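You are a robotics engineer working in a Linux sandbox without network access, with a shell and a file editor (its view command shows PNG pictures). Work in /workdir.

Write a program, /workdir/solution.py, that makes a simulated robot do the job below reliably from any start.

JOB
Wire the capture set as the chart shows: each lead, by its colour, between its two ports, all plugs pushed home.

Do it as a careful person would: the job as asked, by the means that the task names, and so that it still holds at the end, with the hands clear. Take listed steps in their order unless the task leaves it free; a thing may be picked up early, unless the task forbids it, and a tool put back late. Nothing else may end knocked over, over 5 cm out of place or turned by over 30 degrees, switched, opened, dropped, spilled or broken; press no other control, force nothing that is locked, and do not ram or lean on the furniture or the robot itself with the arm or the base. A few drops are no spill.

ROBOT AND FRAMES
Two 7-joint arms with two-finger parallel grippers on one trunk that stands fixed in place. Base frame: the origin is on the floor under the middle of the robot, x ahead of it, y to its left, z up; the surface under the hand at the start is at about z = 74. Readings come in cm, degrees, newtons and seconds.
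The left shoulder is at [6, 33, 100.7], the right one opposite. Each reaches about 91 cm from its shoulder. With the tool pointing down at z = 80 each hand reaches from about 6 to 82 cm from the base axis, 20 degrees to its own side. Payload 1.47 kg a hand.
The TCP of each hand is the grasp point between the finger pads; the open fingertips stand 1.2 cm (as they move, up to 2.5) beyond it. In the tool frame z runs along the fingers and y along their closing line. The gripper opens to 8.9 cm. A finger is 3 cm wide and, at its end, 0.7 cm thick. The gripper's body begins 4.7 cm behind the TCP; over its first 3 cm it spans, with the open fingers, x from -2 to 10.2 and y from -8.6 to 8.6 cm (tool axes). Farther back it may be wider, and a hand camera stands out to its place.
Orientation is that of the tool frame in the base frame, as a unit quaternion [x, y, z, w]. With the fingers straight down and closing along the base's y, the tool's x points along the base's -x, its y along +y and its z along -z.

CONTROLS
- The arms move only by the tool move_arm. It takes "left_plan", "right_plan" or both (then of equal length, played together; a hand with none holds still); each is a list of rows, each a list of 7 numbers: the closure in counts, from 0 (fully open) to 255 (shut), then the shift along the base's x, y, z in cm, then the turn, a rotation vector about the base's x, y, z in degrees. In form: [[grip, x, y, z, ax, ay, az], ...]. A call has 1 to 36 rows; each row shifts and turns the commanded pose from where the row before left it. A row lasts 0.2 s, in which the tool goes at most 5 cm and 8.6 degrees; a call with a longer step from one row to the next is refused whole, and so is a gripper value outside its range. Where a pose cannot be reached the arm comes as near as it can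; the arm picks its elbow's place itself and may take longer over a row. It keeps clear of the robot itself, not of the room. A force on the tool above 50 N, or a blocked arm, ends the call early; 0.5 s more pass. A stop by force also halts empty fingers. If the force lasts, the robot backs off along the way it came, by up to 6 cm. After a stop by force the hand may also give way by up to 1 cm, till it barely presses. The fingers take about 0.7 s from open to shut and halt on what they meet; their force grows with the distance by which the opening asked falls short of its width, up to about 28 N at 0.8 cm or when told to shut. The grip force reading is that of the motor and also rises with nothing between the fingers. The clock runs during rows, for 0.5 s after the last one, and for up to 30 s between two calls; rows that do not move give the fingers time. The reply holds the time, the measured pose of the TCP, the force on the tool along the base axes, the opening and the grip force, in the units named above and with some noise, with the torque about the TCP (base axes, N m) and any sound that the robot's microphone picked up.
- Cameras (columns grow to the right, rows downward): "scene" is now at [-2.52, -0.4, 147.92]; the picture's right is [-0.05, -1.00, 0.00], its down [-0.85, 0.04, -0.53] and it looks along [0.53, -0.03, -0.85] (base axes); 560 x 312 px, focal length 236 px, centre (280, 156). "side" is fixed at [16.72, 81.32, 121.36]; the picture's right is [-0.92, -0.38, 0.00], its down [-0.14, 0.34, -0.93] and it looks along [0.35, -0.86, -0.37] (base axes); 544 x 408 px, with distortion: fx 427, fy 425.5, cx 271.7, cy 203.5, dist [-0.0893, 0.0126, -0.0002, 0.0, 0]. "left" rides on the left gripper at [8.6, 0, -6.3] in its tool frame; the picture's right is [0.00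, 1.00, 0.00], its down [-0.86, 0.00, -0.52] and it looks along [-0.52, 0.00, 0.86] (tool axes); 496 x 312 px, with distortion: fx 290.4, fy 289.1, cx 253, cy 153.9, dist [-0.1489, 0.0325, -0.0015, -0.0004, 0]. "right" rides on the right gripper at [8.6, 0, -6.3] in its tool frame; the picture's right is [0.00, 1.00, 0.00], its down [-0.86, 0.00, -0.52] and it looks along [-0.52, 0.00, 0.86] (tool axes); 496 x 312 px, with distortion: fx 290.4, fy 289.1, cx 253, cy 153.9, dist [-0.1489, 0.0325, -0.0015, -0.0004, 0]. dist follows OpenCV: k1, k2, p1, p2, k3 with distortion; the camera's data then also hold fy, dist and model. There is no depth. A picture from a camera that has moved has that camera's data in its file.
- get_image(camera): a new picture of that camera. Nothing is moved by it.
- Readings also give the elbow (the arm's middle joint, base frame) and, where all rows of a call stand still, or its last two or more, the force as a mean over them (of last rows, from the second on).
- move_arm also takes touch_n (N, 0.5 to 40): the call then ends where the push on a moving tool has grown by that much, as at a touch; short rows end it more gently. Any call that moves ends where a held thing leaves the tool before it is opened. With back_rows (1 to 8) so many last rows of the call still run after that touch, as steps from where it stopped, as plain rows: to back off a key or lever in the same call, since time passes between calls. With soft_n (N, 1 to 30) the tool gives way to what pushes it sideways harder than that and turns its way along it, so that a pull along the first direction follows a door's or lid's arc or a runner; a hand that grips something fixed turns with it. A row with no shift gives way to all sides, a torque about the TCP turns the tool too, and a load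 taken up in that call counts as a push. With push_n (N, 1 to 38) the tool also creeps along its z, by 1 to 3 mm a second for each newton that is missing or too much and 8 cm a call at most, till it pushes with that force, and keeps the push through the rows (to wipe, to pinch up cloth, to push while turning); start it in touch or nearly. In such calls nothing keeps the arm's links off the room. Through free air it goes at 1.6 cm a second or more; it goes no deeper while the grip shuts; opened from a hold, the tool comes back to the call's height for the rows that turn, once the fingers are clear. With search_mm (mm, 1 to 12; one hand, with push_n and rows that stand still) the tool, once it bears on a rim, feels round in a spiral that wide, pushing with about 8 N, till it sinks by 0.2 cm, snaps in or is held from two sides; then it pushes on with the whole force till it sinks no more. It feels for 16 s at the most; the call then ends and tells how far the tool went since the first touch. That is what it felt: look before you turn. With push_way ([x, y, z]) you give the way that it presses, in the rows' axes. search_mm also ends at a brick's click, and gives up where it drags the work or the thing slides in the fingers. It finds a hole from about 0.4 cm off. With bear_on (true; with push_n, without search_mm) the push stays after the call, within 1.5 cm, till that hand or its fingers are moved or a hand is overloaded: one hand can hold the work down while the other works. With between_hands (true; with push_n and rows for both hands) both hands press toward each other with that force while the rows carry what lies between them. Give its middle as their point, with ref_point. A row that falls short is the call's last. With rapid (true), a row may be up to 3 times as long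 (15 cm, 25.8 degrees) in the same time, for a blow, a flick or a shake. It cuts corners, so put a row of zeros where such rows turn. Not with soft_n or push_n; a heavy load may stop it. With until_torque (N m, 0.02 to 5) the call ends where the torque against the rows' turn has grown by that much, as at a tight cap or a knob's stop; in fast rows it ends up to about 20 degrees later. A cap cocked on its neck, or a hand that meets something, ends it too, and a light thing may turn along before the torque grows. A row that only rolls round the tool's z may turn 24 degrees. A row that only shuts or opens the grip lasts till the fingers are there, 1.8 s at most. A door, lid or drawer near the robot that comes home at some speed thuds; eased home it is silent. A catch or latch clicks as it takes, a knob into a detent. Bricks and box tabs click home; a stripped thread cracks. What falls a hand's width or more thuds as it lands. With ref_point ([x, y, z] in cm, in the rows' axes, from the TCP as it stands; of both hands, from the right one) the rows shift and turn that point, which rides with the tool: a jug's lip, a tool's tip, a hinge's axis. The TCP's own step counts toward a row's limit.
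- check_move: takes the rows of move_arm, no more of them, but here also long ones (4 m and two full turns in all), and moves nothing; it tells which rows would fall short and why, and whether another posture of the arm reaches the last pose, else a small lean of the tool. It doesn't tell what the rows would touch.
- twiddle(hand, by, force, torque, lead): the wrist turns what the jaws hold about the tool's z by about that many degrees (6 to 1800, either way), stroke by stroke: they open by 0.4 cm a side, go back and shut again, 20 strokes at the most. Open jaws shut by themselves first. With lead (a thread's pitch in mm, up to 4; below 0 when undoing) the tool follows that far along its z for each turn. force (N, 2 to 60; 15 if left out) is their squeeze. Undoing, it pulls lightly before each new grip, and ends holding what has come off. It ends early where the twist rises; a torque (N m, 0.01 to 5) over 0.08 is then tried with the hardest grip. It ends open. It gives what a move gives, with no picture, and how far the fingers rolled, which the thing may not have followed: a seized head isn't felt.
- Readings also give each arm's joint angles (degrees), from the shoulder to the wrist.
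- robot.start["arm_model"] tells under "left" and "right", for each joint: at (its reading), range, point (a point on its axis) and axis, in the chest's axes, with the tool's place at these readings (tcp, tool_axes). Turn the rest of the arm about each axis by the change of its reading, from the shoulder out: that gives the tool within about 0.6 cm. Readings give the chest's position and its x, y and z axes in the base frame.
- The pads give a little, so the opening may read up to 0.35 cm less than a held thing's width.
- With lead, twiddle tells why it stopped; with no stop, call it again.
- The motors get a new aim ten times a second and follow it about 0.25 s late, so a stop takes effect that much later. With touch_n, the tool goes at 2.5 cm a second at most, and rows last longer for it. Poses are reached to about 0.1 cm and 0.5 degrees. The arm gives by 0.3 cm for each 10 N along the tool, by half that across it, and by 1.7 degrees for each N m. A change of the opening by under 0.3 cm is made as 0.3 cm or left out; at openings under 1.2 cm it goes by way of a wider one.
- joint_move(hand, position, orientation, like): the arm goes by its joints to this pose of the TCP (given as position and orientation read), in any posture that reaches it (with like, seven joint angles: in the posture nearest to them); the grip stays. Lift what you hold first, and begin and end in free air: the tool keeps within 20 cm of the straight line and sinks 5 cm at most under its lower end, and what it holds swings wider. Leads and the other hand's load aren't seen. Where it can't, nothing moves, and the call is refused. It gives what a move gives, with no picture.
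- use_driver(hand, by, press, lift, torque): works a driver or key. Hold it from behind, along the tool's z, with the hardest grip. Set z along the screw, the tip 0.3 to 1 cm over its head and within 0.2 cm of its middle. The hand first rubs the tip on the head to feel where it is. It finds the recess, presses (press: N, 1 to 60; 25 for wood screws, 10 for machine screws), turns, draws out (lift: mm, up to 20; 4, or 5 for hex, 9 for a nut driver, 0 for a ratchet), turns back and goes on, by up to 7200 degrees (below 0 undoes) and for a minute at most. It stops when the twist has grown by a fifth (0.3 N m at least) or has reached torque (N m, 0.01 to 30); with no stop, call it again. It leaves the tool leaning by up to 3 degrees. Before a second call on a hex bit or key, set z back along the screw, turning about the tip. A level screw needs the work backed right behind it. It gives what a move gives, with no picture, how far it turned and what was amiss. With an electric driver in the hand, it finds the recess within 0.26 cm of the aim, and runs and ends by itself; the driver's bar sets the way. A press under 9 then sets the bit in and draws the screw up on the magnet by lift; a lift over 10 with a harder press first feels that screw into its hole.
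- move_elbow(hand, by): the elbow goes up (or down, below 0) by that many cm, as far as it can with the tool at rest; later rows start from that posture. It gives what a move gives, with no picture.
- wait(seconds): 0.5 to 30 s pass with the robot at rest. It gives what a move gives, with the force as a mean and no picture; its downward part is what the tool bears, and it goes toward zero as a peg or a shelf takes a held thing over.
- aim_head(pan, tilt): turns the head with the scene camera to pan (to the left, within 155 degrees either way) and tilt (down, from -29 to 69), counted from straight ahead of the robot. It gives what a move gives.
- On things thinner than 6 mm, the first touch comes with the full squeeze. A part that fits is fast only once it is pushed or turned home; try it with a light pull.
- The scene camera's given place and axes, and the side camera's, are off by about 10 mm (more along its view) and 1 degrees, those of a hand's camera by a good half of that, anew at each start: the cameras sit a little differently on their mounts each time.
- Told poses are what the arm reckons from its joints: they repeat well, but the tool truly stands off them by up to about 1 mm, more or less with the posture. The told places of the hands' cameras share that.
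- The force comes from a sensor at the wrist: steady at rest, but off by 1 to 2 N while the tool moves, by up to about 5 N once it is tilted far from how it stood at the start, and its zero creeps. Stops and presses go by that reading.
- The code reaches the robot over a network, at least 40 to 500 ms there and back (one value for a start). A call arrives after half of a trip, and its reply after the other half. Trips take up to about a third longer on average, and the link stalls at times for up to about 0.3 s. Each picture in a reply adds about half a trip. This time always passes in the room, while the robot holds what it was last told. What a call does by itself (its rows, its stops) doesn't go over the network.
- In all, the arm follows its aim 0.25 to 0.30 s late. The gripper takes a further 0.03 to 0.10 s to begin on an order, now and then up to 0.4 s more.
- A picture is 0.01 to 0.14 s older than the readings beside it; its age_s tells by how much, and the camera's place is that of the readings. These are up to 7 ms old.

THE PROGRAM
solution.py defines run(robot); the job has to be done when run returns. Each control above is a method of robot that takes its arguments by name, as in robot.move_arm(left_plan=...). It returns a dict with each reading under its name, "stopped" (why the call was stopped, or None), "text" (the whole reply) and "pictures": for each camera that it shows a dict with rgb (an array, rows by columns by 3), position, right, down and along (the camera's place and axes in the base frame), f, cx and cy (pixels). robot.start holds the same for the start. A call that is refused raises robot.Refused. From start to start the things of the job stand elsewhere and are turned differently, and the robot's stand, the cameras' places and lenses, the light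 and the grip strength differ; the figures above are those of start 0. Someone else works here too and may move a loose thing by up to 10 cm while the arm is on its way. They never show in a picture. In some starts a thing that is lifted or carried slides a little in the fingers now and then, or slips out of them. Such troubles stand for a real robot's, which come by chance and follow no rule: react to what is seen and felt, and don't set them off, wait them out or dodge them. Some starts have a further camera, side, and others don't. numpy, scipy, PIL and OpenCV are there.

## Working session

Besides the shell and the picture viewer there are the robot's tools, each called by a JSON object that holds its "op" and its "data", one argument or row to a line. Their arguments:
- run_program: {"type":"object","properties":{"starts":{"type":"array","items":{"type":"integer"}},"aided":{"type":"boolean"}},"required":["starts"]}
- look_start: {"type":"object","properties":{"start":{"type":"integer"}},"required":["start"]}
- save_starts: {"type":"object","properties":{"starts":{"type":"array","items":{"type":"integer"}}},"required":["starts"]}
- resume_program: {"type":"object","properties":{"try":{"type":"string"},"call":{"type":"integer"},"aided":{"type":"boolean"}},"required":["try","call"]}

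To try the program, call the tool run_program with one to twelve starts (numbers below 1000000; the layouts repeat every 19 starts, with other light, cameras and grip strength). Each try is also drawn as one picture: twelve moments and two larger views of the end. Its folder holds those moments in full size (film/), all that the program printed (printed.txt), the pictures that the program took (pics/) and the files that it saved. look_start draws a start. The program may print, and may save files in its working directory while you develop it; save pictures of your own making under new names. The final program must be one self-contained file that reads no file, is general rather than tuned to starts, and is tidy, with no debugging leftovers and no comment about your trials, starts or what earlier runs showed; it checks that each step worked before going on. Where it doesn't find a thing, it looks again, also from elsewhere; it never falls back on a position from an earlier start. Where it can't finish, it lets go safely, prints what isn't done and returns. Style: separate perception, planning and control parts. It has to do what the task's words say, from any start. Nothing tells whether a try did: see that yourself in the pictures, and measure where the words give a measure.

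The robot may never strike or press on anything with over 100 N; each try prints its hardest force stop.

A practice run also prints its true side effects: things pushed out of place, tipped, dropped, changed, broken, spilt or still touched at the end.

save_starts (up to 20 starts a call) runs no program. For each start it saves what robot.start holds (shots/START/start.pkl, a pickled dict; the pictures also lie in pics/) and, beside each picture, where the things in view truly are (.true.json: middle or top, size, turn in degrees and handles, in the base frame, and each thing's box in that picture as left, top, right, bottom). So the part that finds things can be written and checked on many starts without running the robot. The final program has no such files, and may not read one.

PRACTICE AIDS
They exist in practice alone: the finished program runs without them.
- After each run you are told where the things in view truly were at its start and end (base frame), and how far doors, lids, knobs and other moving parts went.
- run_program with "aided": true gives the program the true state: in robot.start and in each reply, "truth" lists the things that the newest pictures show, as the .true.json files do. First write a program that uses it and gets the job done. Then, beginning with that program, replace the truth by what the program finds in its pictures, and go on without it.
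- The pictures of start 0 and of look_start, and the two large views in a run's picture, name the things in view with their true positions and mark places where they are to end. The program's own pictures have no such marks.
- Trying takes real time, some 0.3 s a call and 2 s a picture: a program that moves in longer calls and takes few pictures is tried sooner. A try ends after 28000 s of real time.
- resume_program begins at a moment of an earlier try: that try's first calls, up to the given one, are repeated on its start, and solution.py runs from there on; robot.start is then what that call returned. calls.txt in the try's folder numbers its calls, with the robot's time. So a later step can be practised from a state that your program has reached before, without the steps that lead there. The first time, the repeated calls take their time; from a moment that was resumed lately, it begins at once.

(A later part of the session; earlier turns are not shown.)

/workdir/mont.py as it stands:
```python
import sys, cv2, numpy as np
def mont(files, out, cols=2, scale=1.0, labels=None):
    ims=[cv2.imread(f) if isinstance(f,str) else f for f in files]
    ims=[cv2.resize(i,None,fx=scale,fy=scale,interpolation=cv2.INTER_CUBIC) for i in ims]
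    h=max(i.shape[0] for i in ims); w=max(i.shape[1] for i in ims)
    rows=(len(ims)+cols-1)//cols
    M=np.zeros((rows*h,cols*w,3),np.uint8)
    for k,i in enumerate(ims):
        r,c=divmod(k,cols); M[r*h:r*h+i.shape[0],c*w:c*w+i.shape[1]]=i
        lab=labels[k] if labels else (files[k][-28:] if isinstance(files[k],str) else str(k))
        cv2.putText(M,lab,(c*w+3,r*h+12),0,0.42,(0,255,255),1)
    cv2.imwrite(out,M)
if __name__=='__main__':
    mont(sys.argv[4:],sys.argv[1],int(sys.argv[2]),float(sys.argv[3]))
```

View /workdir/v/a.png

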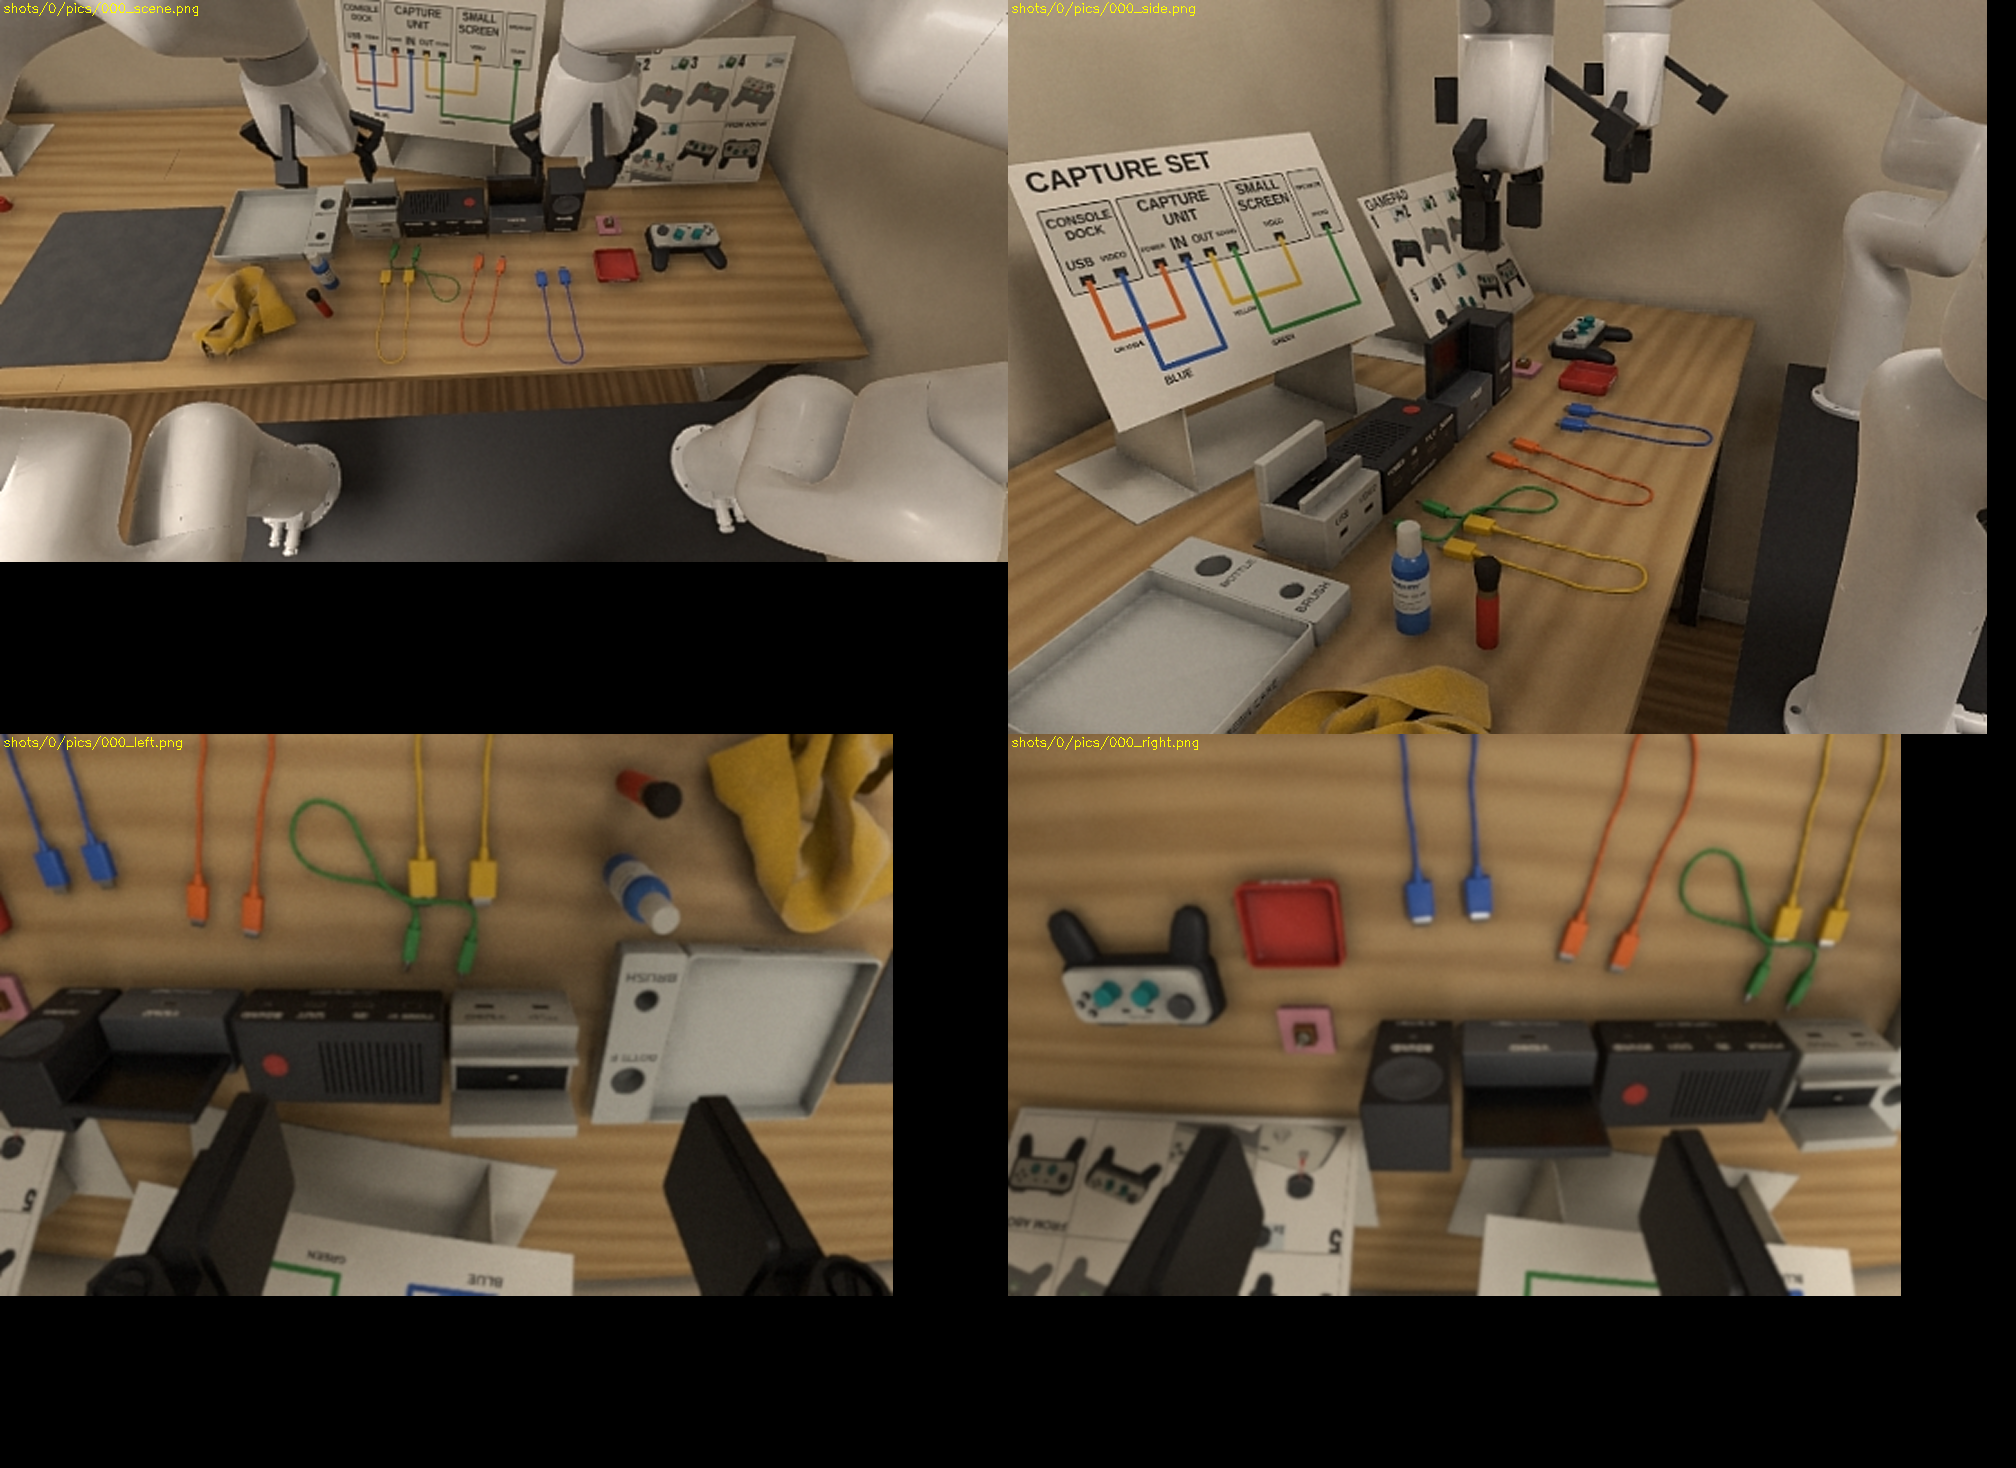

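View /workdir/v/b.png

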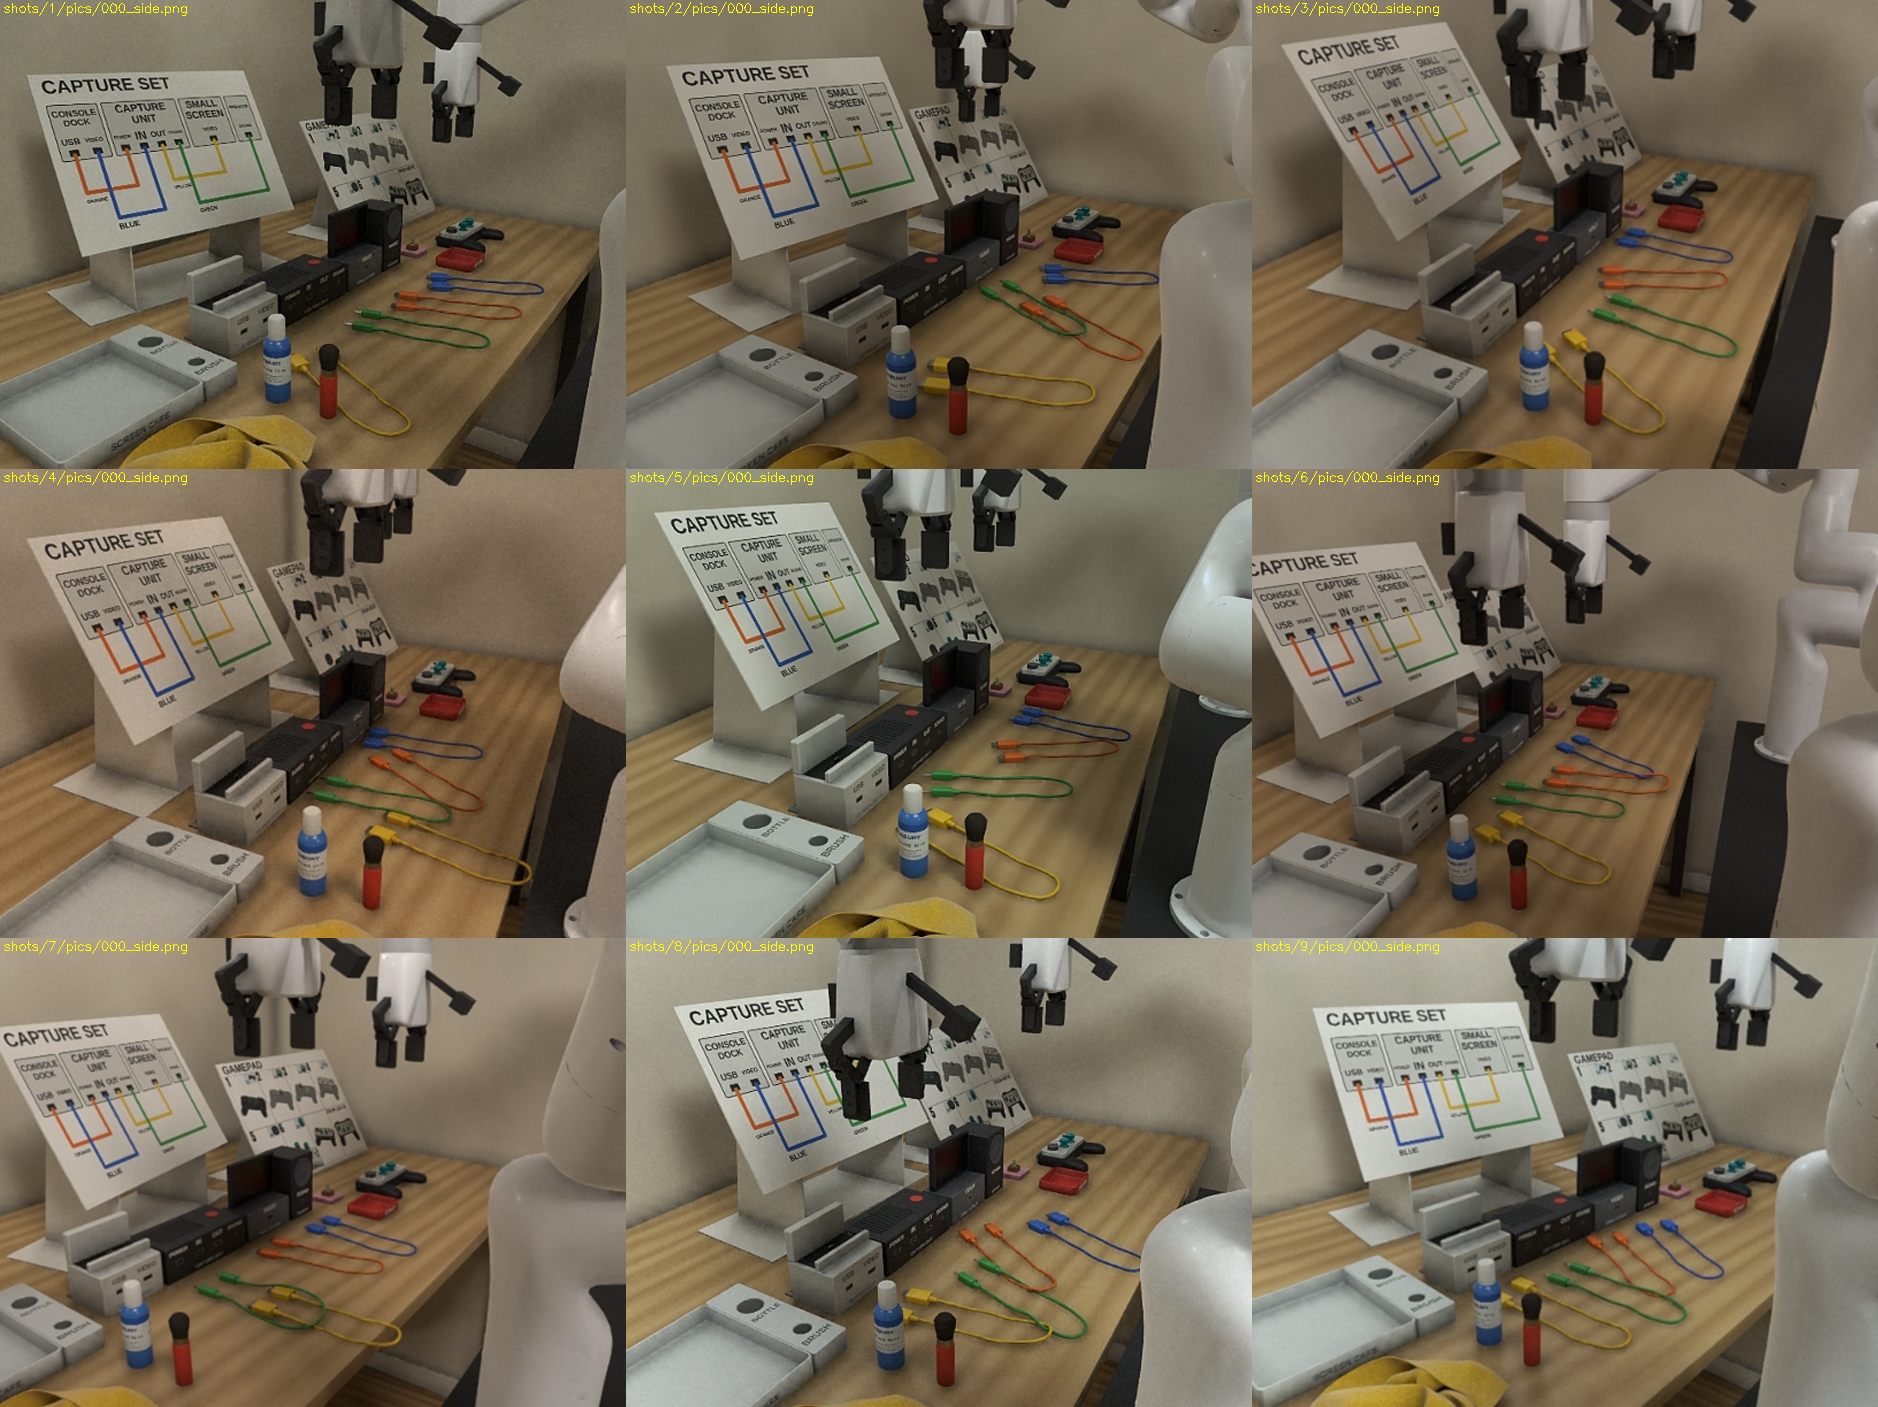

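View /workdir/v/c.png

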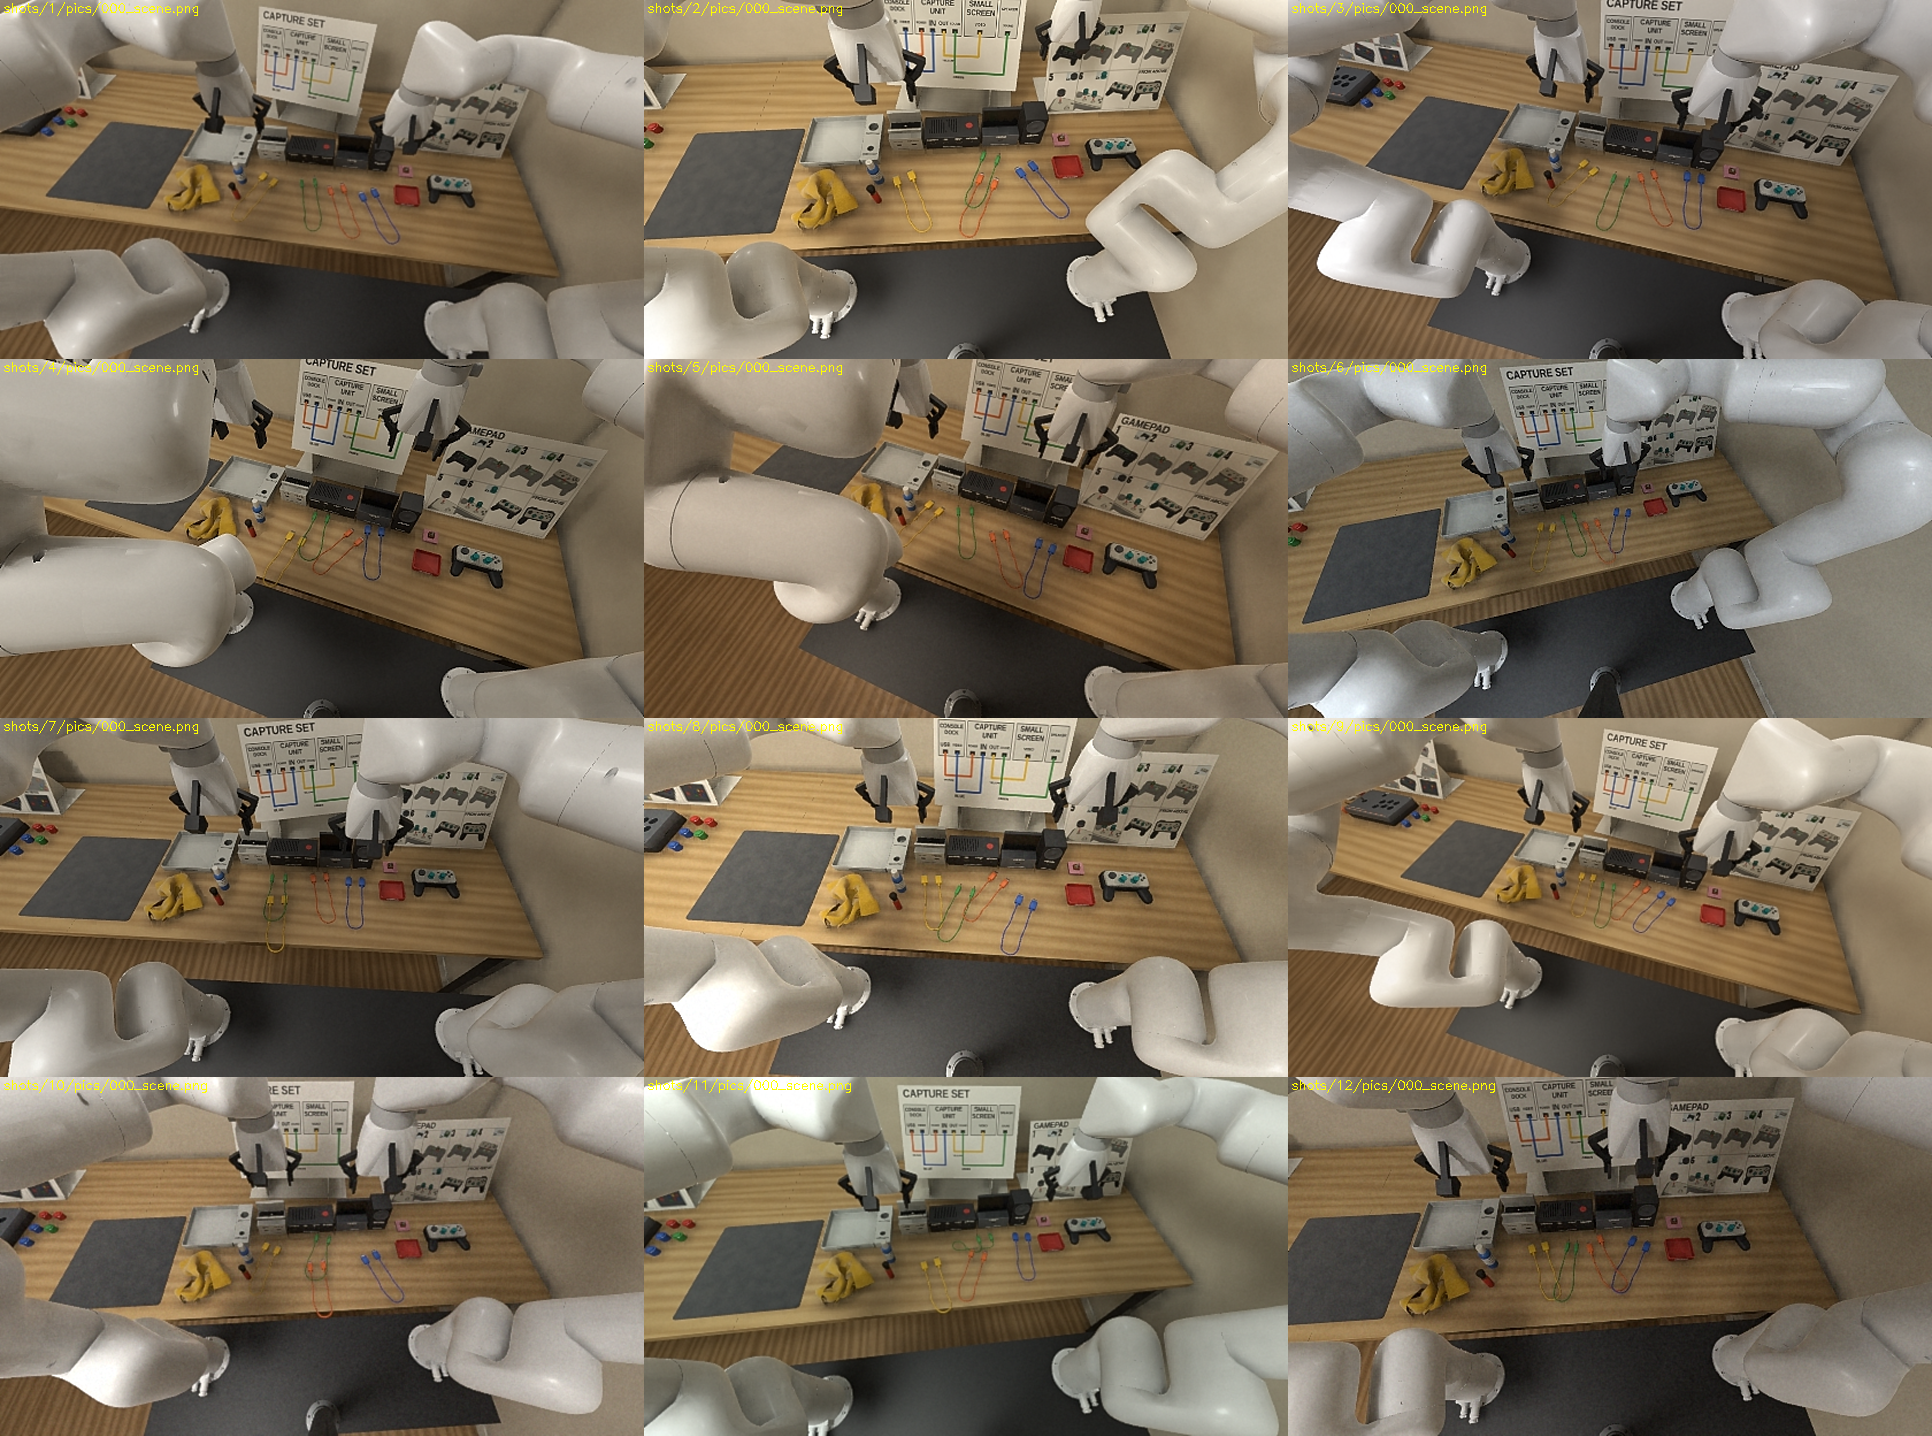

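```bash
cd /workdir; cat > tab.py <<'E'
import json,glob,pickle,numpy as np
for s in range(19):
    T={}
    for f in glob.glob(f'shots/{s}/pics/*.true.json'):
        for t in json.load(open(f))['things']:
            T[(t['name'],tuple(t['centre']))]=t
    st=pickle.load(open(f'shots/{s}/start.pkl','rb'))
    print(s,'L',st['left_position'],'R',st['right_position'],st['head pan, tilt'],st['chest position'],list(st['pictures']), [p['f'] for c,p in st['pictures'].items()])
    out=[]
    for k,t in sorted(T.items()):
        if 'lead' in k[0]: continue
        p=t['centre']
        out.append(f"{k[0][:6]} {p[0]:.1f},{p[1]:.1f},{t['centre'][2]:.1f} y{t.get('yaw',0)+90:.0f}")
    print('    ',' | '.join(out))
E
python3 tab.py
```

```text
0 L [40.73, 21.98, 108.07] R [37.77, -10.29, 109.27] [-3.0, 57.9] [-0.01, -0.0, 100.71] ['scene', 'right', 'left', 'side'] [235.5, 290.4, 290.4, 427.0]
     blue p 43.1,-8.8,74.6 y4 | blue p 43.4,-13.5,74.6 y4 | green  51.0,17.3,74.6 y-11 | green  52.0,22.0,74.6 y-13 | lens b 37.0,34.0,78.4 y0 | orange 46.8,-0.7,74.5 y-13 | orange 47.9,4.0,74.5 y-13 | red sc 45.0,-24.5,75.0 y0 | small  44.0,34.5,79.3 y0 | worn s 56.0,-25.0,76.0 y0 | yellow 45.0,18.5,74.6 y0 | yellow 45.0,23.3,74.6 y0
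1 L [38.98, 24.94, 107.56] R [44.09, -14.06, 101.36] [7.2, 56.5] [0.01, -0.0, 100.7] ['scene', 'right', 'left', 'side'] [211.8, 290.4, 290.4, 502.0]
     blue p 43.0,-9.0,74.6 y27 | blue p 45.2,-13.3,74.6 y27 | green  46.0,13.0,74.6 y15 | green  47.2,8.4,74.6 y15 | lens b 37.0,34.0,78.4 y0 | orange 44.0,2.4,74.5 y21 | orange 45.7,-2.1,74.5 y21 | red sc 45.0,-24.5,75.0 y0 | small  44.0,34.5,79.3 y0 | worn s 56.0,-25.0,76.0 y0 | yellow 44.8,22.9,74.6 y-24 | yellow 46.8,27.3,74.6 y-24
2 L [36.98, 12.72, 110.62] R [59.88, -29.42, 101.1] [-4.2, 59.9] [0.02, 0.01, 100.7] ['scene', 'right', 'left', 'side'] [236.8, 290.4, 290.4, 502.0]
     blue p 39.3,-19.5,74.6 y28 | blue p 41.5,-23.7,74.6 y28 | direct 46.6,-45.2,77.7 y0 | gamepa 72.4,-52.0,87.3 y0 | green  44.7,-13.2,74.6 y-22 | green  46.5,-8.7,74.6 y-22 | orange 35.7,-11.2,74.5 y-25 | orange 37.8,-6.9,74.5 y-25 | pink p 51.0,-35.0,74.5 y0 | worn s 51.0,-35.0,76.0 y0 | yellow 38.4,19.0,74.6 y21 | yellow 40.1,14.5,74.6 y21
3 L [41.05, 21.38, 107.31] R [37.78, -10.37, 106.99] [11.8, 59.4] [0.03, 0.01, 100.71] ['scene', 'right', 'left', 'side'] [214.9, 290.4, 290.4, 502.0]
     blue p 46.2,-15.0,74.6 y1 | blue p 46.3,-19.8,74.6 y1 | caddy 54.5,42.2,75.4 y0 | green  39.5,4.6,74.6 y-6 | green  40.0,9.4,74.6 y-6 | lens b 32.0,29.0,78.4 y0 | orange 42.2,0.6,74.5 y27 | orange 44.3,-3.7,74.5 y27 | red sc 40.0,-29.5,75.0 y0 | small  39.0,29.5,79.3 y0 | yellow 40.7,16.6,74.6 y-29 | yellow 43.0,20.7,74.6 y-29
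4 L [37.11, 35.07, 111.0] R [46.21, -2.72, 110.55] [19.5, 58.3] [-0.0, 0.01, 100.73] ['scene', 'right', 'left', 'side'] [208.4, 290.4, 290.4, 502.0]
     blue p 47.1,1.6,74.6 y8 | blue p 47.8,-3.2,74.6 y8 | green  47.0,21.3,74.6 y3 | green  47.2,16.6,74.6 y3 | lens b 32.0,39.0,78.4 y0 | orange 41.2,3.2,74.5 y-29 | orange 43.5,7.4,74.5 y-29 | red sc 40.0,-19.5,75.0 y0 | small  39.0,39.5,79.3 y0 | worn s 51.0,-20.0,76.0 y0 | yellow 35.0,21.9,74.6 y-9 | yellow 35.8,26.6,74.6 y-9
5 L [41.96, 33.1, 107.07] R [46.23, -2.69, 106.17] [21.0, 61.0] [-0.0, 0.0, 100.7] ['scene', 'right', 'left', 'side'] [212.6, 290.4, 290.4, 502.0]
     blue p 41.2,-11.2,74.6 y-7 | blue p 41.6,-6.6,74.6 y-1 | green  43.9,23.3,74.6 y24 | green  45.9,19.0,74.6 y24 | lens b 32.0,39.0,78.4 y0 | orange 38.2,8.7,74.5 y33 | orange 40.8,4.6,74.5 y33 | red sc 40.0,-19.5,75.0 y0 | small  39.0,39.5,79.3 y0 | worn s 51.0,-20.0,76.0 y0 | yellow 41.1,29.2,74.6 y-17 | yellow 42.5,33.8,74.6 y-17
6 L [44.22, 13.56, 104.47] R [42.97, -17.24, 101.29] [-13.4, 60.1] [-0.0, 0.01, 100.69] ['scene', 'right', 'left', 'side'] [190.8, 290.4, 290.4, 461.4]
     blue p 45.4,-22.9,74.6 y-27 | blue p 47.0,-18.3,74.6 y-24 | green  49.3,3.9,74.6 y7 | green  49.9,-0.9,74.6 y7 | lens b 37.0,24.0,78.4 y0 | orange 43.7,-4.6,74.5 y8 | orange 43.9,-9.3,74.5 y8 | red sc 45.0,-34.5,75.0 y0 | small  44.0,24.5,79.3 y0 | worn s 56.0,-35.0,76.0 y0 | yellow 45.9,8.1,74.6 y-19 | yellow 47.5,12.7,74.6 y-19
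7 L [38.92, 25.01, 111.01] R [38.78, -5.61, 106.56] [3.4, 56.5] [-0.01, 0.0, 100.7] ['scene', 'right', 'left', 'side'] [222.3, 290.4, 290.4, 502.0]
     blue p 53.7,-9.3,74.6 y-2 | blue p 53.8,-4.5,74.6 y-2 | green  54.1,23.3,74.6 y4 | green  54.5,18.5,74.6 y4 | lens b 42.0,39.0,78.4 y0 | orange 54.5,8.4,74.5 y12 | orange 55.4,3.7,74.5 y12 | red sc 50.0,-19.5,75.0 y0 | small  49.0,39.5,79.3 y0 | worn s 61.0,-20.0,76.0 y0 | yellow 44.3,22.2,74.6 y5 | yellow 44.7,17.4,74.6 y5
8 L [42.45, 18.46, 103.54] R [40.81, -21.81, 107.09] [4.1, 60.7] [-0.0, 0.01, 100.71] ['scene', 'right', 'left', 'side'] [215.9, 290.4, 290.4, 502.0]
     blue p 35.7,-19.2,74.6 y-21 | blue p 37.5,-14.8,74.6 y-21 | caddy 54.5,37.2,75.4 y0 | green  39.4,0.5,74.6 y-13 | green  40.2,5.3,74.6 y-19 | lens b 32.0,24.0,78.4 y0 | orange 43.4,-10.1,74.5 y-35 | orange 46.1,-6.1,74.5 y-34 | red sc 40.0,-34.5,75.0 y0 | small  39.0,24.5,79.3 y0 | yellow 43.2,17.3,74.6 y11 | yellow 43.5,12.5,74.6 y11
9 L [37.85, 26.63, 111.02] R [37.57, -11.08, 107.69] [15.4, 56.6] [-0.0, 0.0, 100.7] ['scene', 'right', 'left', 'side'] [196.7, 290.4, 290.4, 502.0]
     blue p 47.3,-9.2,74.6 y-28 | blue p 49.5,-5.0,74.6 y-28 | green  48.1,18.8,74.6 y9 | green  48.2,14.1,74.6 y8 | lens b 37.0,34.0,78.4 y0 | orange 50.2,1.0,74.5 y-28 | orange 52.4,5.2,74.5 y-22 | red sc 45.0,-24.5,75.0 y0 | small  44.0,34.5,79.3 y0 | worn s 56.0,-25.0,76.0 y0 | yellow 49.8,28.2,74.6 y5 | yellow 50.2,23.4,74.6 y5
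10 L [45.07, 10.6, 105.46] R [36.44, -14.32, 110.39] [-3.4, 60.5] [-0.02, 0.0, 100.7] ['scene', 'right', 'left', 'side'] [196.9, 290.4, 290.4, 439.5]
     blue p 36.8,-17.8,74.6 y23 | blue p 38.6,-22.2,74.6 y23 | caddy 54.5,37.2,75.4 y0 | green  46.4,-5.5,74.6 y-16 | green  47.7,-0.8,74.6 y-16 | lens b 32.0,24.0,78.4 y0 | orange 35.1,2.2,74.5 y5 | orange 35.5,-2.6,74.5 y5 | small  39.0,24.5,79.3 y0 | wiring 78.1,6.1,92.8 y-3 | yellow 42.6,14.1,74.6 y-24 | yellow 44.6,18.5,74.6 y-24
11 L [44.52, 12.75, 105.39] R [46.02, -34.73, 102.37] [-5.2, 55.3] [-0.0, 0.01, 100.68] ['scene', 'right', 'left', 'side'] [210.9, 290.4, 290.4, 417.7]
     blue p 54.0,-31.8,74.6 y-6 | blue p 54.6,-27.1,74.6 y-6 | direct 56.6,-50.2,77.7 y0 | green  55.1,-12.8,74.6 y8 | green  55.8,-17.6,74.6 y8 | lens b 42.0,19.0,78.4 y0 | orange 46.9,-14.0,74.5 y-23 | orange 48.8,-9.6,74.5 y-23 | red sc 50.0,-39.5,75.0 y0 | small  49.0,19.5,79.3 y0 | yellow 45.2,7.8,74.6 y11 | yellow 46.1,3.1,74.6 y11
12 L [39.09, 24.84, 107.46] R [38.59, -6.61, 110.15] [-3.2, 60.2] [0.0, -0.01, 100.71] ['scene', 'right', 'left', 'side'] [228.0, 290.4, 290.4, 466.2]
     blue p 42.2,-14.4,74.6 y-27 | blue p 44.7,-10.2,74.6 y-32 | caddy 54.5,47.2,75.4 y0 | green  43.7,8.3,74.6 y-7 | green  44.2,11.2,74.6 y-12 | lens b 32.0,34.0,78.4 y0 | orange 43.0,4.1,74.5 y13 | orange 46.2,0.6,74.5 y16 | red sc 40.0,-24.5,75.0 y0 | small  39.0,34.5,79.3 y0 | yellow 43.7,22.7,74.6 y19 | yellow 44.5,18.5,74.6 y16
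13 L [44.68, 11.96, 104.12] R [36.5, -14.31, 109.79] [11.3, 58.8] [-0.01, -0.0, 100.69] ['scene', 'right', 'left', 'side'] [209.8, 290.4, 290.4, 495.9]
     blue p 49.4,-17.3,74.6 y-30 | blue p 51.8,-13.1,74.6 y-30 | caddy 59.5,37.2,75.4 y0 | duster 36.4,39.3,76.1 y90 | green  50.9,5.9,74.6 y-21 | green  52.6,10.4,74.6 y-21 | lens b 37.0,24.0,78.4 y0 | orange 41.4,-11.2,74.6 y-35 | orange 44.3,-7.3,74.5 y-36 | small  44.0,24.5,79.3 y0 | yellow 43.3,13.9,74.6 y-30 | yellow 45.6,18.0,74.6 y-30
14 L [34.28, 18.92, 111.02] R [37.27, -11.8, 110.94] [11.1, 60.0] [-0.01, -0.01, 100.7] ['scene', 'right', 'left', 'side'] [216.7, 290.4, 290.4, 502.0]
     blue p 40.9,-18.7,74.6 y-32 | blue p 43.4,-14.3,74.6 y-27 | green  45.8,11.7,74.6 y-24 | green  47.8,16.0,74.6 y-24 | lens b 32.0,29.0,78.4 y0 | orange 41.9,-8.7,74.6 y14 | orange 42.7,-3.6,74.5 y6 | red sc 40.0,-29.5,75.0 y0 | small  39.0,29.5,79.3 y0 | worn s 51.0,-30.0,76.0 y0 | yellow 39.3,20.9,74.6 y30 | yellow 41.7,16.7,74.6 y30
15 L [43.56, 30.91, 100.94] R [44.25, -13.6, 105.62] [11.5, 57.0] [0.01, 0.01, 100.7] ['scene', 'right', 'left', 'side'] [194.7, 290.4, 290.4, 414.5]
     blue p 45.7,-16.3,74.6 y-39 | blue p 48.7,-12.6,74.6 y-39 | caddy 59.5,47.2,75.4 y0 | duster 36.4,49.3,76.1 y90 | green  52.5,7.2,74.6 y2 | green  52.6,2.4,74.6 y2 | lens b 37.0,34.0,78.4 y0 | orange 46.6,2.9,74.5 y15 | orange 48.0,-1.8,74.6 y16 | small  44.0,34.5,79.3 y0 | yellow 45.1,22.8,74.6 y28 | yellow 47.3,18.6,74.6 y28
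16 L [40.9, 21.66, 107.96] R [36.91, -13.12, 109.5] [0.6, 56.3] [-0.01, -0.01, 100.7] ['scene', 'right', 'left', 'side'] [246.7, 290.4, 290.4, 502.0]
     blue p 49.7,-9.0,74.6 y12 | blue p 50.8,-13.7,74.6 y12 | duster 36.4,44.3,76.1 y90 | green  44.0,6.2,74.6 y-23 | green  45.9,10.6,74.6 y-23 | lens b 37.0,29.0,78.4 y0 | orange 52.5,-0.1,74.5 y5 | orange 52.9,-4.9,74.5 y5 | red sc 45.0,-29.5,75.0 y0 | small  44.0,29.5,79.3 y0 | yellow 49.7,19.3,74.6 y32 | yellow 52.3,15.3,74.6 y32
17 L [44.04, 14.23, 101.81] R [43.45, -23.98, 101.04] [-3.2, 55.2] [0.02, 0.0, 100.69] ['scene', 'right', 'left', 'side'] [251.2, 290.4, 290.4, 428.9]
     blue p 46.1,-16.5,74.6 y11 | blue p 47.0,-21.2,74.6 y11 | green  57.7,0.0,74.6 y2 | green  57.8,-4.8,74.6 y2 | lens b 42.0,24.0,78.4 y0 | orange 46.4,-9.7,74.5 y-18 | orange 47.9,-5.2,74.5 y-18 | red sc 50.0,-34.5,75.0 y0 | small  49.0,24.5,79.3 y0 | worn s 61.0,-35.0,76.0 y0 | yellow 50.4,18.1,74.6 y21 | yellow 52.1,13.6,74.6 y21
18 L [58.11, 32.09, 102.27] R [38.78, -5.99, 105.51] [16.4, 58.1] [-0.01, -0.01, 100.71] ['scene', 'right', 'left', 'side'] [248.5, 290.4, 290.4, 455.2]
     blue p 45.2,-9.5,74.6 y-14 | blue p 46.4,-4.8,74.6 y-14 | caddy 64.5,47.2,75.4 y0 | green  50.7,13.4,74.6 y-5 | green  50.8,10.0,74.6 y0 | lens b 42.0,34.0,78.4 y0 | orange 53.3,0.9,74.5 y-32 | orange 55.8,5.0,74.5 y-32 | small  49.0,34.5,79.3 y0 | wiring 86.8,15.8,92.8 y3 | yellow 48.9,23.7,74.6 y28 | yellow 51.2,19.5,74.6 y28
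```

```bash
cd /workdir; mkdir -p exp; cat > exp/lib.py <<'E'
import numpy as np, cv2, pickle, time
from scipy.spatial.transform import Rotation as Rot
def toolR(yaw=0,pitch=0,roll=0):
    return (Rot.from_euler('z',yaw,degrees=True)*Rot.from_euler('x',roll,degrees=True)*Rot.from_euler('y',-pitch,degrees=True)*Rot.from_quat([0,1,0,0]))
class A:
    def __init__(s,robot):
        s.r=robot; s.last=robot.start; s.g={'left':0,'right':0}; s.n=0
    def pose(s,h): return np.array(s.last[h+'_position']),Rot.from_quat(s.last[h+'_orientation'])
    def go(s,h,p,R=None,g=None,step=4.,rstep=8.,hold=0,show=True,**kw):
        p0,R0=s.pose(h)
        if R is None: R=R0
        if g is not None: s.g[h]=g
        d=np.array(p,float)-p0; rv=(R*R0.inv()).as_rotvec(degrees=True)
        n=int(max(1,np.ceil(np.linalg.norm(d)/step),np.ceil(np.linalg.norm(rv)/rstep)))
        rows=[[s.g[h],*(d/n),*(rv/n)]]*n+[[s.g[h],0,0,0,0,0,0]]*hold
        rows=[[float(x) for x in r] for r in rows]
        return s.call('move_arm',show=show,**{h+'_plan':rows},**kw)
    def call(s,name,show=True,**kw):
        t=time.time()
        r=getattr(s.r,name)(**kw)
        if 'left_position' in r: s.last=r
        if show: print('---',name,{k:v for k,v in kw.items() if 'plan' not in k},'%.1fs'%(time.time()-t),list(r.get('pictures',{})),'\n',r['text'])
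        return r
    def pic(s,c,name):
        r=s.r.get_image(camera=c); p=r['pictures'][c]
        p=dict(p); p['state']={k:v for k,v in s.last.items() if k!='pictures'}; p['truth']=r.get('truth')
        pickle.dump(p,open(name+'.pkl','wb')); cv2.imwrite(name+'.png',p['rgb'][...,::-1]); return p
E
cat exp/lib.py > solution.py; cat >> solution.py <<'E'
def run(robot):
    a=A(robot)
    print(robot.start.get('truth'))
    r=a.go('left',[40,35,110],toolR())
    print(r.keys())
    r=a.go('right',[50,-10,90],toolR(0,30))
    r=robot.get_image(camera='right'); print(r.keys(), r['text'])
    a.pic('right','a0')
    for i,y in enumerate([-14,-4,6,14,22]):
        a.go('right',[53,y,83],toolR(0,35),show=i==0)
        a.pic('right','b%d'%i)
    a.go('right',[50,6,95],toolR(0,35))
    a.pic('right','c0')
    a.pic('side','c1')
    a.go('right',[45,0,105],toolR(0,60))
    a.pic('right','c2')
E
```

```text
(no output)
```

{"op": "run_program", "data": {
  "starts": [0],
  "aided": true
}}

```text
start 0: the program ran to its end; ended at 16 s after 19 calls; force stops 1, the hardest at 60 N; side effects: none; picture: runs/002_start0/film.png
truly, at the start (base frame, cm): orange lead middle [36.4, 4.2, 74.3]; orange plug middle [47.9, 4.0, 74.5], turned -103.0 degrees; orange plug middle [46.8, -0.7, 74.5], turned -103.0 degrees; blue lead middle [32.0, -12.0, 74.3]; blue plug middle [43.1, -8.8, 74.6], turned -86.0 degrees; blue plug middle [43.4, -13.5, 74.6], turned -86.0 degrees; yellow lead middle [33.7, 20.9, 74.3]; yellow plug middle [45.0, 23.3, 74.6], turned -90.0 degrees; yellow plug middle [45.0, 18.5, 74.6], turned -90.0 degrees; green lead middle [43.9, 14.5, 74.5]; green plug middle [52.0, 22.0, 74.6], turned -103.0 degrees; green plug middle [51.0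, 17.3, 74.6], turned -101.0 degrees; lens brush middle [37.0, 34.0, 78.4], turned -90.0 degrees; small spray bottle middle [44.0, 34.5, 79.3], turned -90.0 degrees; red scrap tray middle [45.0, -24.5, 75.0], turned -90.0 degrees; worn stick module middle [56.0, -25.0, 76.0], turned -90.0 degrees
truly, at the end (base frame, cm): orange lead middle [36.4, 4.2, 74.3]; orange plug middle [47.9, 4.0, 74.5], turned -103.0 degrees; orange plug middle [46.8, -0.7, 74.5], turned -103.0 degrees; blue lead middle [32.0, -12.0, 74.3]; blue plug middle [43.1, -8.8, 74.6], turned -86.0 degrees; blue plug middle [43.4, -13.5, 74.6], turned -86.0 degrees; yellow lead middle [33.7, 20.9, 74.3]; yellow plug middle [45.0, 23.3, 74.6], turned -90.0 degrees; yellow plug middle [45.0, 18.5, 74.6], turned -90.0 degrees; green lead middle [43.9, 14.5, 74.5]; green plug middle [52.0, 22.0, 74.6], turned -103.0 degrees; green plug middle [51.0, 17.3, 74.6], turned -101.0 degrees; lens brush middle [37.0, 34.0, 78.4], turned -90.0 degrees; small spray bottle middle [44.0, 34.5, 79.3], turned -90.0 degrees; duster middle [36.4, 49.3, 76.1], its own corners [[28.3, 54.2, 74.3], [35.1, 48.7, 74.1], [32.3, 44.5, 76.2], [44.2, 60.3, 74.1]], 28% lying open; red scrap tray middle [45.0, -24.5, 75.0], turned -90.0 degrees
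 110.02]
left_orientation: [-0.001, 1.0, 0.0, 0.001]
left_contact_force: [-0.2, 0.2, 0.2]
left_moment: [-0.03, -0.03, 0.0]
left_finger_gap: 8.87
left_grasp_force: 0.0
left_joint angles: [69.1, -46.6, -44.9, 117.9, -31.2, 97.6, -149.9]
left_elbow: [2.8, 51.8, 123.49]
right_position: [53.1, -14.11, 83.0]
right_orientation: [0.001, 0.954, 0.0, 0.301]
right_contact_force: [-0.7, 0.4, -0.6]
right_moment: [-0.05, -0.15, -0.03]
right_finger_gap: 8.87
right_grasp_force: 0.0
right_joint angles: [38.9, 11.9, -21.2, 135.1, -86.1, 6.8, -76.4]
right_elbow: [15.58, -27.7, 128.38]
right joints allow a turn about the tool's z of: [250.0, -100.0]
chest position: [-0.01, -0.0, 100.71]
chest axes: [[1.0, 0.0, 0.0], [0.0, 1.0, 0.0], [0.0, 0.0, 1.0]]
head pan, tilt: [-3.0, 57.9]
--- move_arm {} 2.1s [] 
 clock: 13.8
left_position: [40.02, 34.93, 110.03]
left_orientation: [-0.001, 1.0, 0.0, 0.0]
left_contact_force: [0.2, 0.2, -0.2]
left_moment: [-0.04, 0.03, 0.0]
left_finger_gap: 8.87
left_grasp_force: 0.1
left_joint angles: [69.1, -46.5, -44.9, 117.8, -31.2, 97.6, -149.9]
left_elbow: [2.82, 51.8, 123.6]
right_position: [50.0, 6.11, 95.02]
right_orientation: [0.0, 0.953, 0.001, 0.302]
right_contact_force: [-0.7, -0.1, -0.4]
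right_moment: [0.01, -0.13, 0.0]
right_finger_gap: 8.87
right_grasp_force: 0.0
right_joint angles: [45.3, 10.6, 2.6, 115.8, -45.6, 37.4, -99.1]
right_elbow: [13.3, -25.29, 128.5]
right joints allow a turn about the tool's z of: [280.0, -70.0]
chest position: [-0.0, 0.01, 100.69]
chest axes: [[1.0, 0.0, 0.0], [0.0, 1.0, 0.0], [0.0, 0.0, 1.0]]
head pan, tilt: [-3.0, 57.9]
stops so far: 1, the hardest at 60 N
--- move_arm {} 1.2s [] 
 clock: 15.4
left_position: [40.03, 34.92, 110.03]
left_orientation: [-0.001, 1.0, 0.0, 0.0]
left_contact_force: [0.0, 0.0, 0.0]
left_moment: [0.0, 0.0, 0.01]
left_finger_gap: 8.87
left_grasp_force: 0.0
left_joint angles: [69.1, -46.5, -44.9, 117.8, -31.2, 97.6, -149.9]
left_elbow: [2.82, 51.8, 123.6]
right_position: [44.97, -0.09, 104.99]
right_orientation: [0.0, 0.866, 0.002, 0.501]
right_contact_force: [-1.6, 0.3, -1.2]
right_moment: [-0.02, -0.27, -0.05]
right_finger_gap: 8.87
right_grasp_force: 0.2
right_joint angles: [47.8, -13.5, 5.4, 134.9, -76.5, 44.3, -73.9]
right_elbow: [4.49, -34.01, 130.41]
right joints allow a turn about the tool's z of: [250.0, -100.0]
chest position: [-0.0, 0.01, 100.69]
chest axes: [[1.0, 0.0, 0.0], [0.0, 1.0, 0.0], [0.0, 0.0, 1.0]]
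head pan, tilt: [-3.0, 57.9]
stops so far: 1, the hardest at 60 N
```

```bash
cd /workdir; ls -R runs/002_start0 | head -60; cat runs/002_start0/calls.txt | cut -c1-200; head -c 6000 runs/002_start0/printed.txt | tail -c 2500; python3 mont.py v/a.png 3 1.3 $(find runs/002_start0 -name '[abc][0-9].png' | sort)
```

```text
runs/002_start0:
a0.pkl
a0.png
b0.pkl
b0.png
b1.pkl
b1.png
b2.pkl
b2.png
b3.pkl
b3.png
b4.pkl
b4.png
c0.pkl
c0.png
c1.pkl
c1.png
c2.pkl
c2.png
calls.txt
film
film.png
pics
printed.txt
solution.py

runs/002_start0/film:
00_0s.png
01_0s.png
02_6s.png
03_6s.png
04_6s.png
05_6s.png
06_11s.png
07_11s.png
08_11s.png
09_11s.png
10_16s.png
11_16s.png

runs/002_start0/pics:
000_left.json
000_left.png
000_right.json
000_right.png
000_scene.json
000_scene.png
000_side.json
000_side.png
003_right.json
003_right.png
004_right.json
004_right.png
006_right.json
006_right.png
009_right.json
009_right.png
011_right.json
011_right.png
013_right.json
1 1.4 s move_arm
2 3.2 s move_arm
3 3.3 s get_image
4 3.4 s get_image
5 4.6 s move_arm
6 4.7 s get_image
7 5.8 s move_arm
8 5.9 s get_image
9 8.3 s move_arm
10 8.4 s get_image
11 9.6 s move_arm
12 9.7 s get_image
13 11.1 s move_arm
14 11.2 s get_image
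15 13.8 s move_arm
16 13.8 s get_image
17 13.9 s get_image
18 15.4 s move_arm
19 15.4 s get_image
t position', 'chest axes', 'head pan, tilt', 'truth', 'pictures'])
--- move_arm {} 1.7s [] 
 clock: 3.2
left_position: [40.03, 34.9, 110.02]
left_orientation: [-0.001, 1.0, 0.0, 0.001]
left_contact_force: [0.3, 0.2, -0.1]
left_moment: [-0.04, 0.03, 0.0]
left_finger_gap: 8.87
left_grasp_force: 0.0
left_joint angles: [69.1, -46.6, -44.9, 117.9, -31.2, 97.6, -149.9]
left_elbow: [2.8, 51.8, 123.49]
right_position: [49.96, -9.95, 89.99]
right_orientation: [-0.001, 0.966, -0.001, 0.259]
right_contact_force: [-0.6, 0.1, -0.3]
right_moment: [-0.01, -0.11, -0.01]
right_finger_gap: 8.87
right_grasp_force: 0.0
right_joint angles: [41.9, -1.5, -12.9, 139.3, -44.0, 20.8, -112.6]
right_elbow: [10.0, -31.01, 130.12]
right joints allow a turn about the tool's z of: [280.0, -60.0]
chest position: [-0.0, 0.01, 100.71]
chest axes: [[1.0, 0.0, -0.0001], [0.0, 1.0, -0.0001], [0.0001, 0.0001, 1.0]]
head pan, tilt: [-3.0, 57.9]
dict_keys(['stopped', 'text', 'taken', 'truth', 'pictures']) taken
--- move_arm {} 1.1s [] 
 clock: 4.6
left_position: [40.02, 34.9, 110.02]
left_orientation: [-0.001, 1.0, 0.0, 0.001]
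left_contact_force: [-0.2, 0.2, 0.2]
left_moment: [-0.03, -0.03, 0.0]
left_finger_gap: 8.87
left_grasp_force: 0.0
left_joint angles: [69.1, -46.6, -44.9, 117.9, -31.2, 97.6, -149.9]
left_elbow: [2.8, 51.8, 123.49]
right_position: [53.1, -14.11, 83.0]
right_orientation: [0.001, 0.954, 0.0, 0.301]
right_contact_force: [-0.7, 0.4, -0.6]
right_moment: [-0.05, -0.15, -0.03]
right_finger_gap: 8.87
right_grasp_force: 0.0
right_joint angles: [38.9, 11.9, -21.2, 135.1, -86.1, 6.8, -76.4]
right_elbow: [15.58, -27.7, 128.38]
right joints allow a turn about the tool's z of: [250.0, -100.0]
chest position: [-0.01, -0.0, 100.71]
chest axes: [[1.0, 0.0, 0.0], [0.0, 1.0, 0.0], [0.0, 0.0, 1.0]]
head pan, tilt: [-3.0, 57.9]
--- move_arm {} 2.1s [] 
 clock: 13.8
left_position: [40.02, 34.93, 110.03]
left_orientation: [-0.001, 1.0, 0.0, 0.0]
left_contact_force: [0.2, 0.2, -0.2]
left_moment: [-0.04, 0.03, 0.0]
left_finger_gap: 8.87
left_grasp_force: 0.1
left_joint angles: [69.1, -46.5, -44.9, 117.8, -31.2, 97.6, -149.9]
left_elbow: [2.82, 51.8, 123.6]
right_position: [50.0, 6.11, 95.02]
right_orientation: [0.0, 0.953, 0.001, 0.302]
right_contact_force: [-0.7, -0.1, -0.4]
right_moment: [0.01, -0.13, 0.0]
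right_finger_gap: 8.87
right_grasp_force: 0.0
right_joint angles: [45.3, 10.6, 2.6, 115.8, -45.6, 37.4, -99.1]
right_elbow: [13.3, -25.29, 128.5]
right joints allow a turn about the tool's z of:
```

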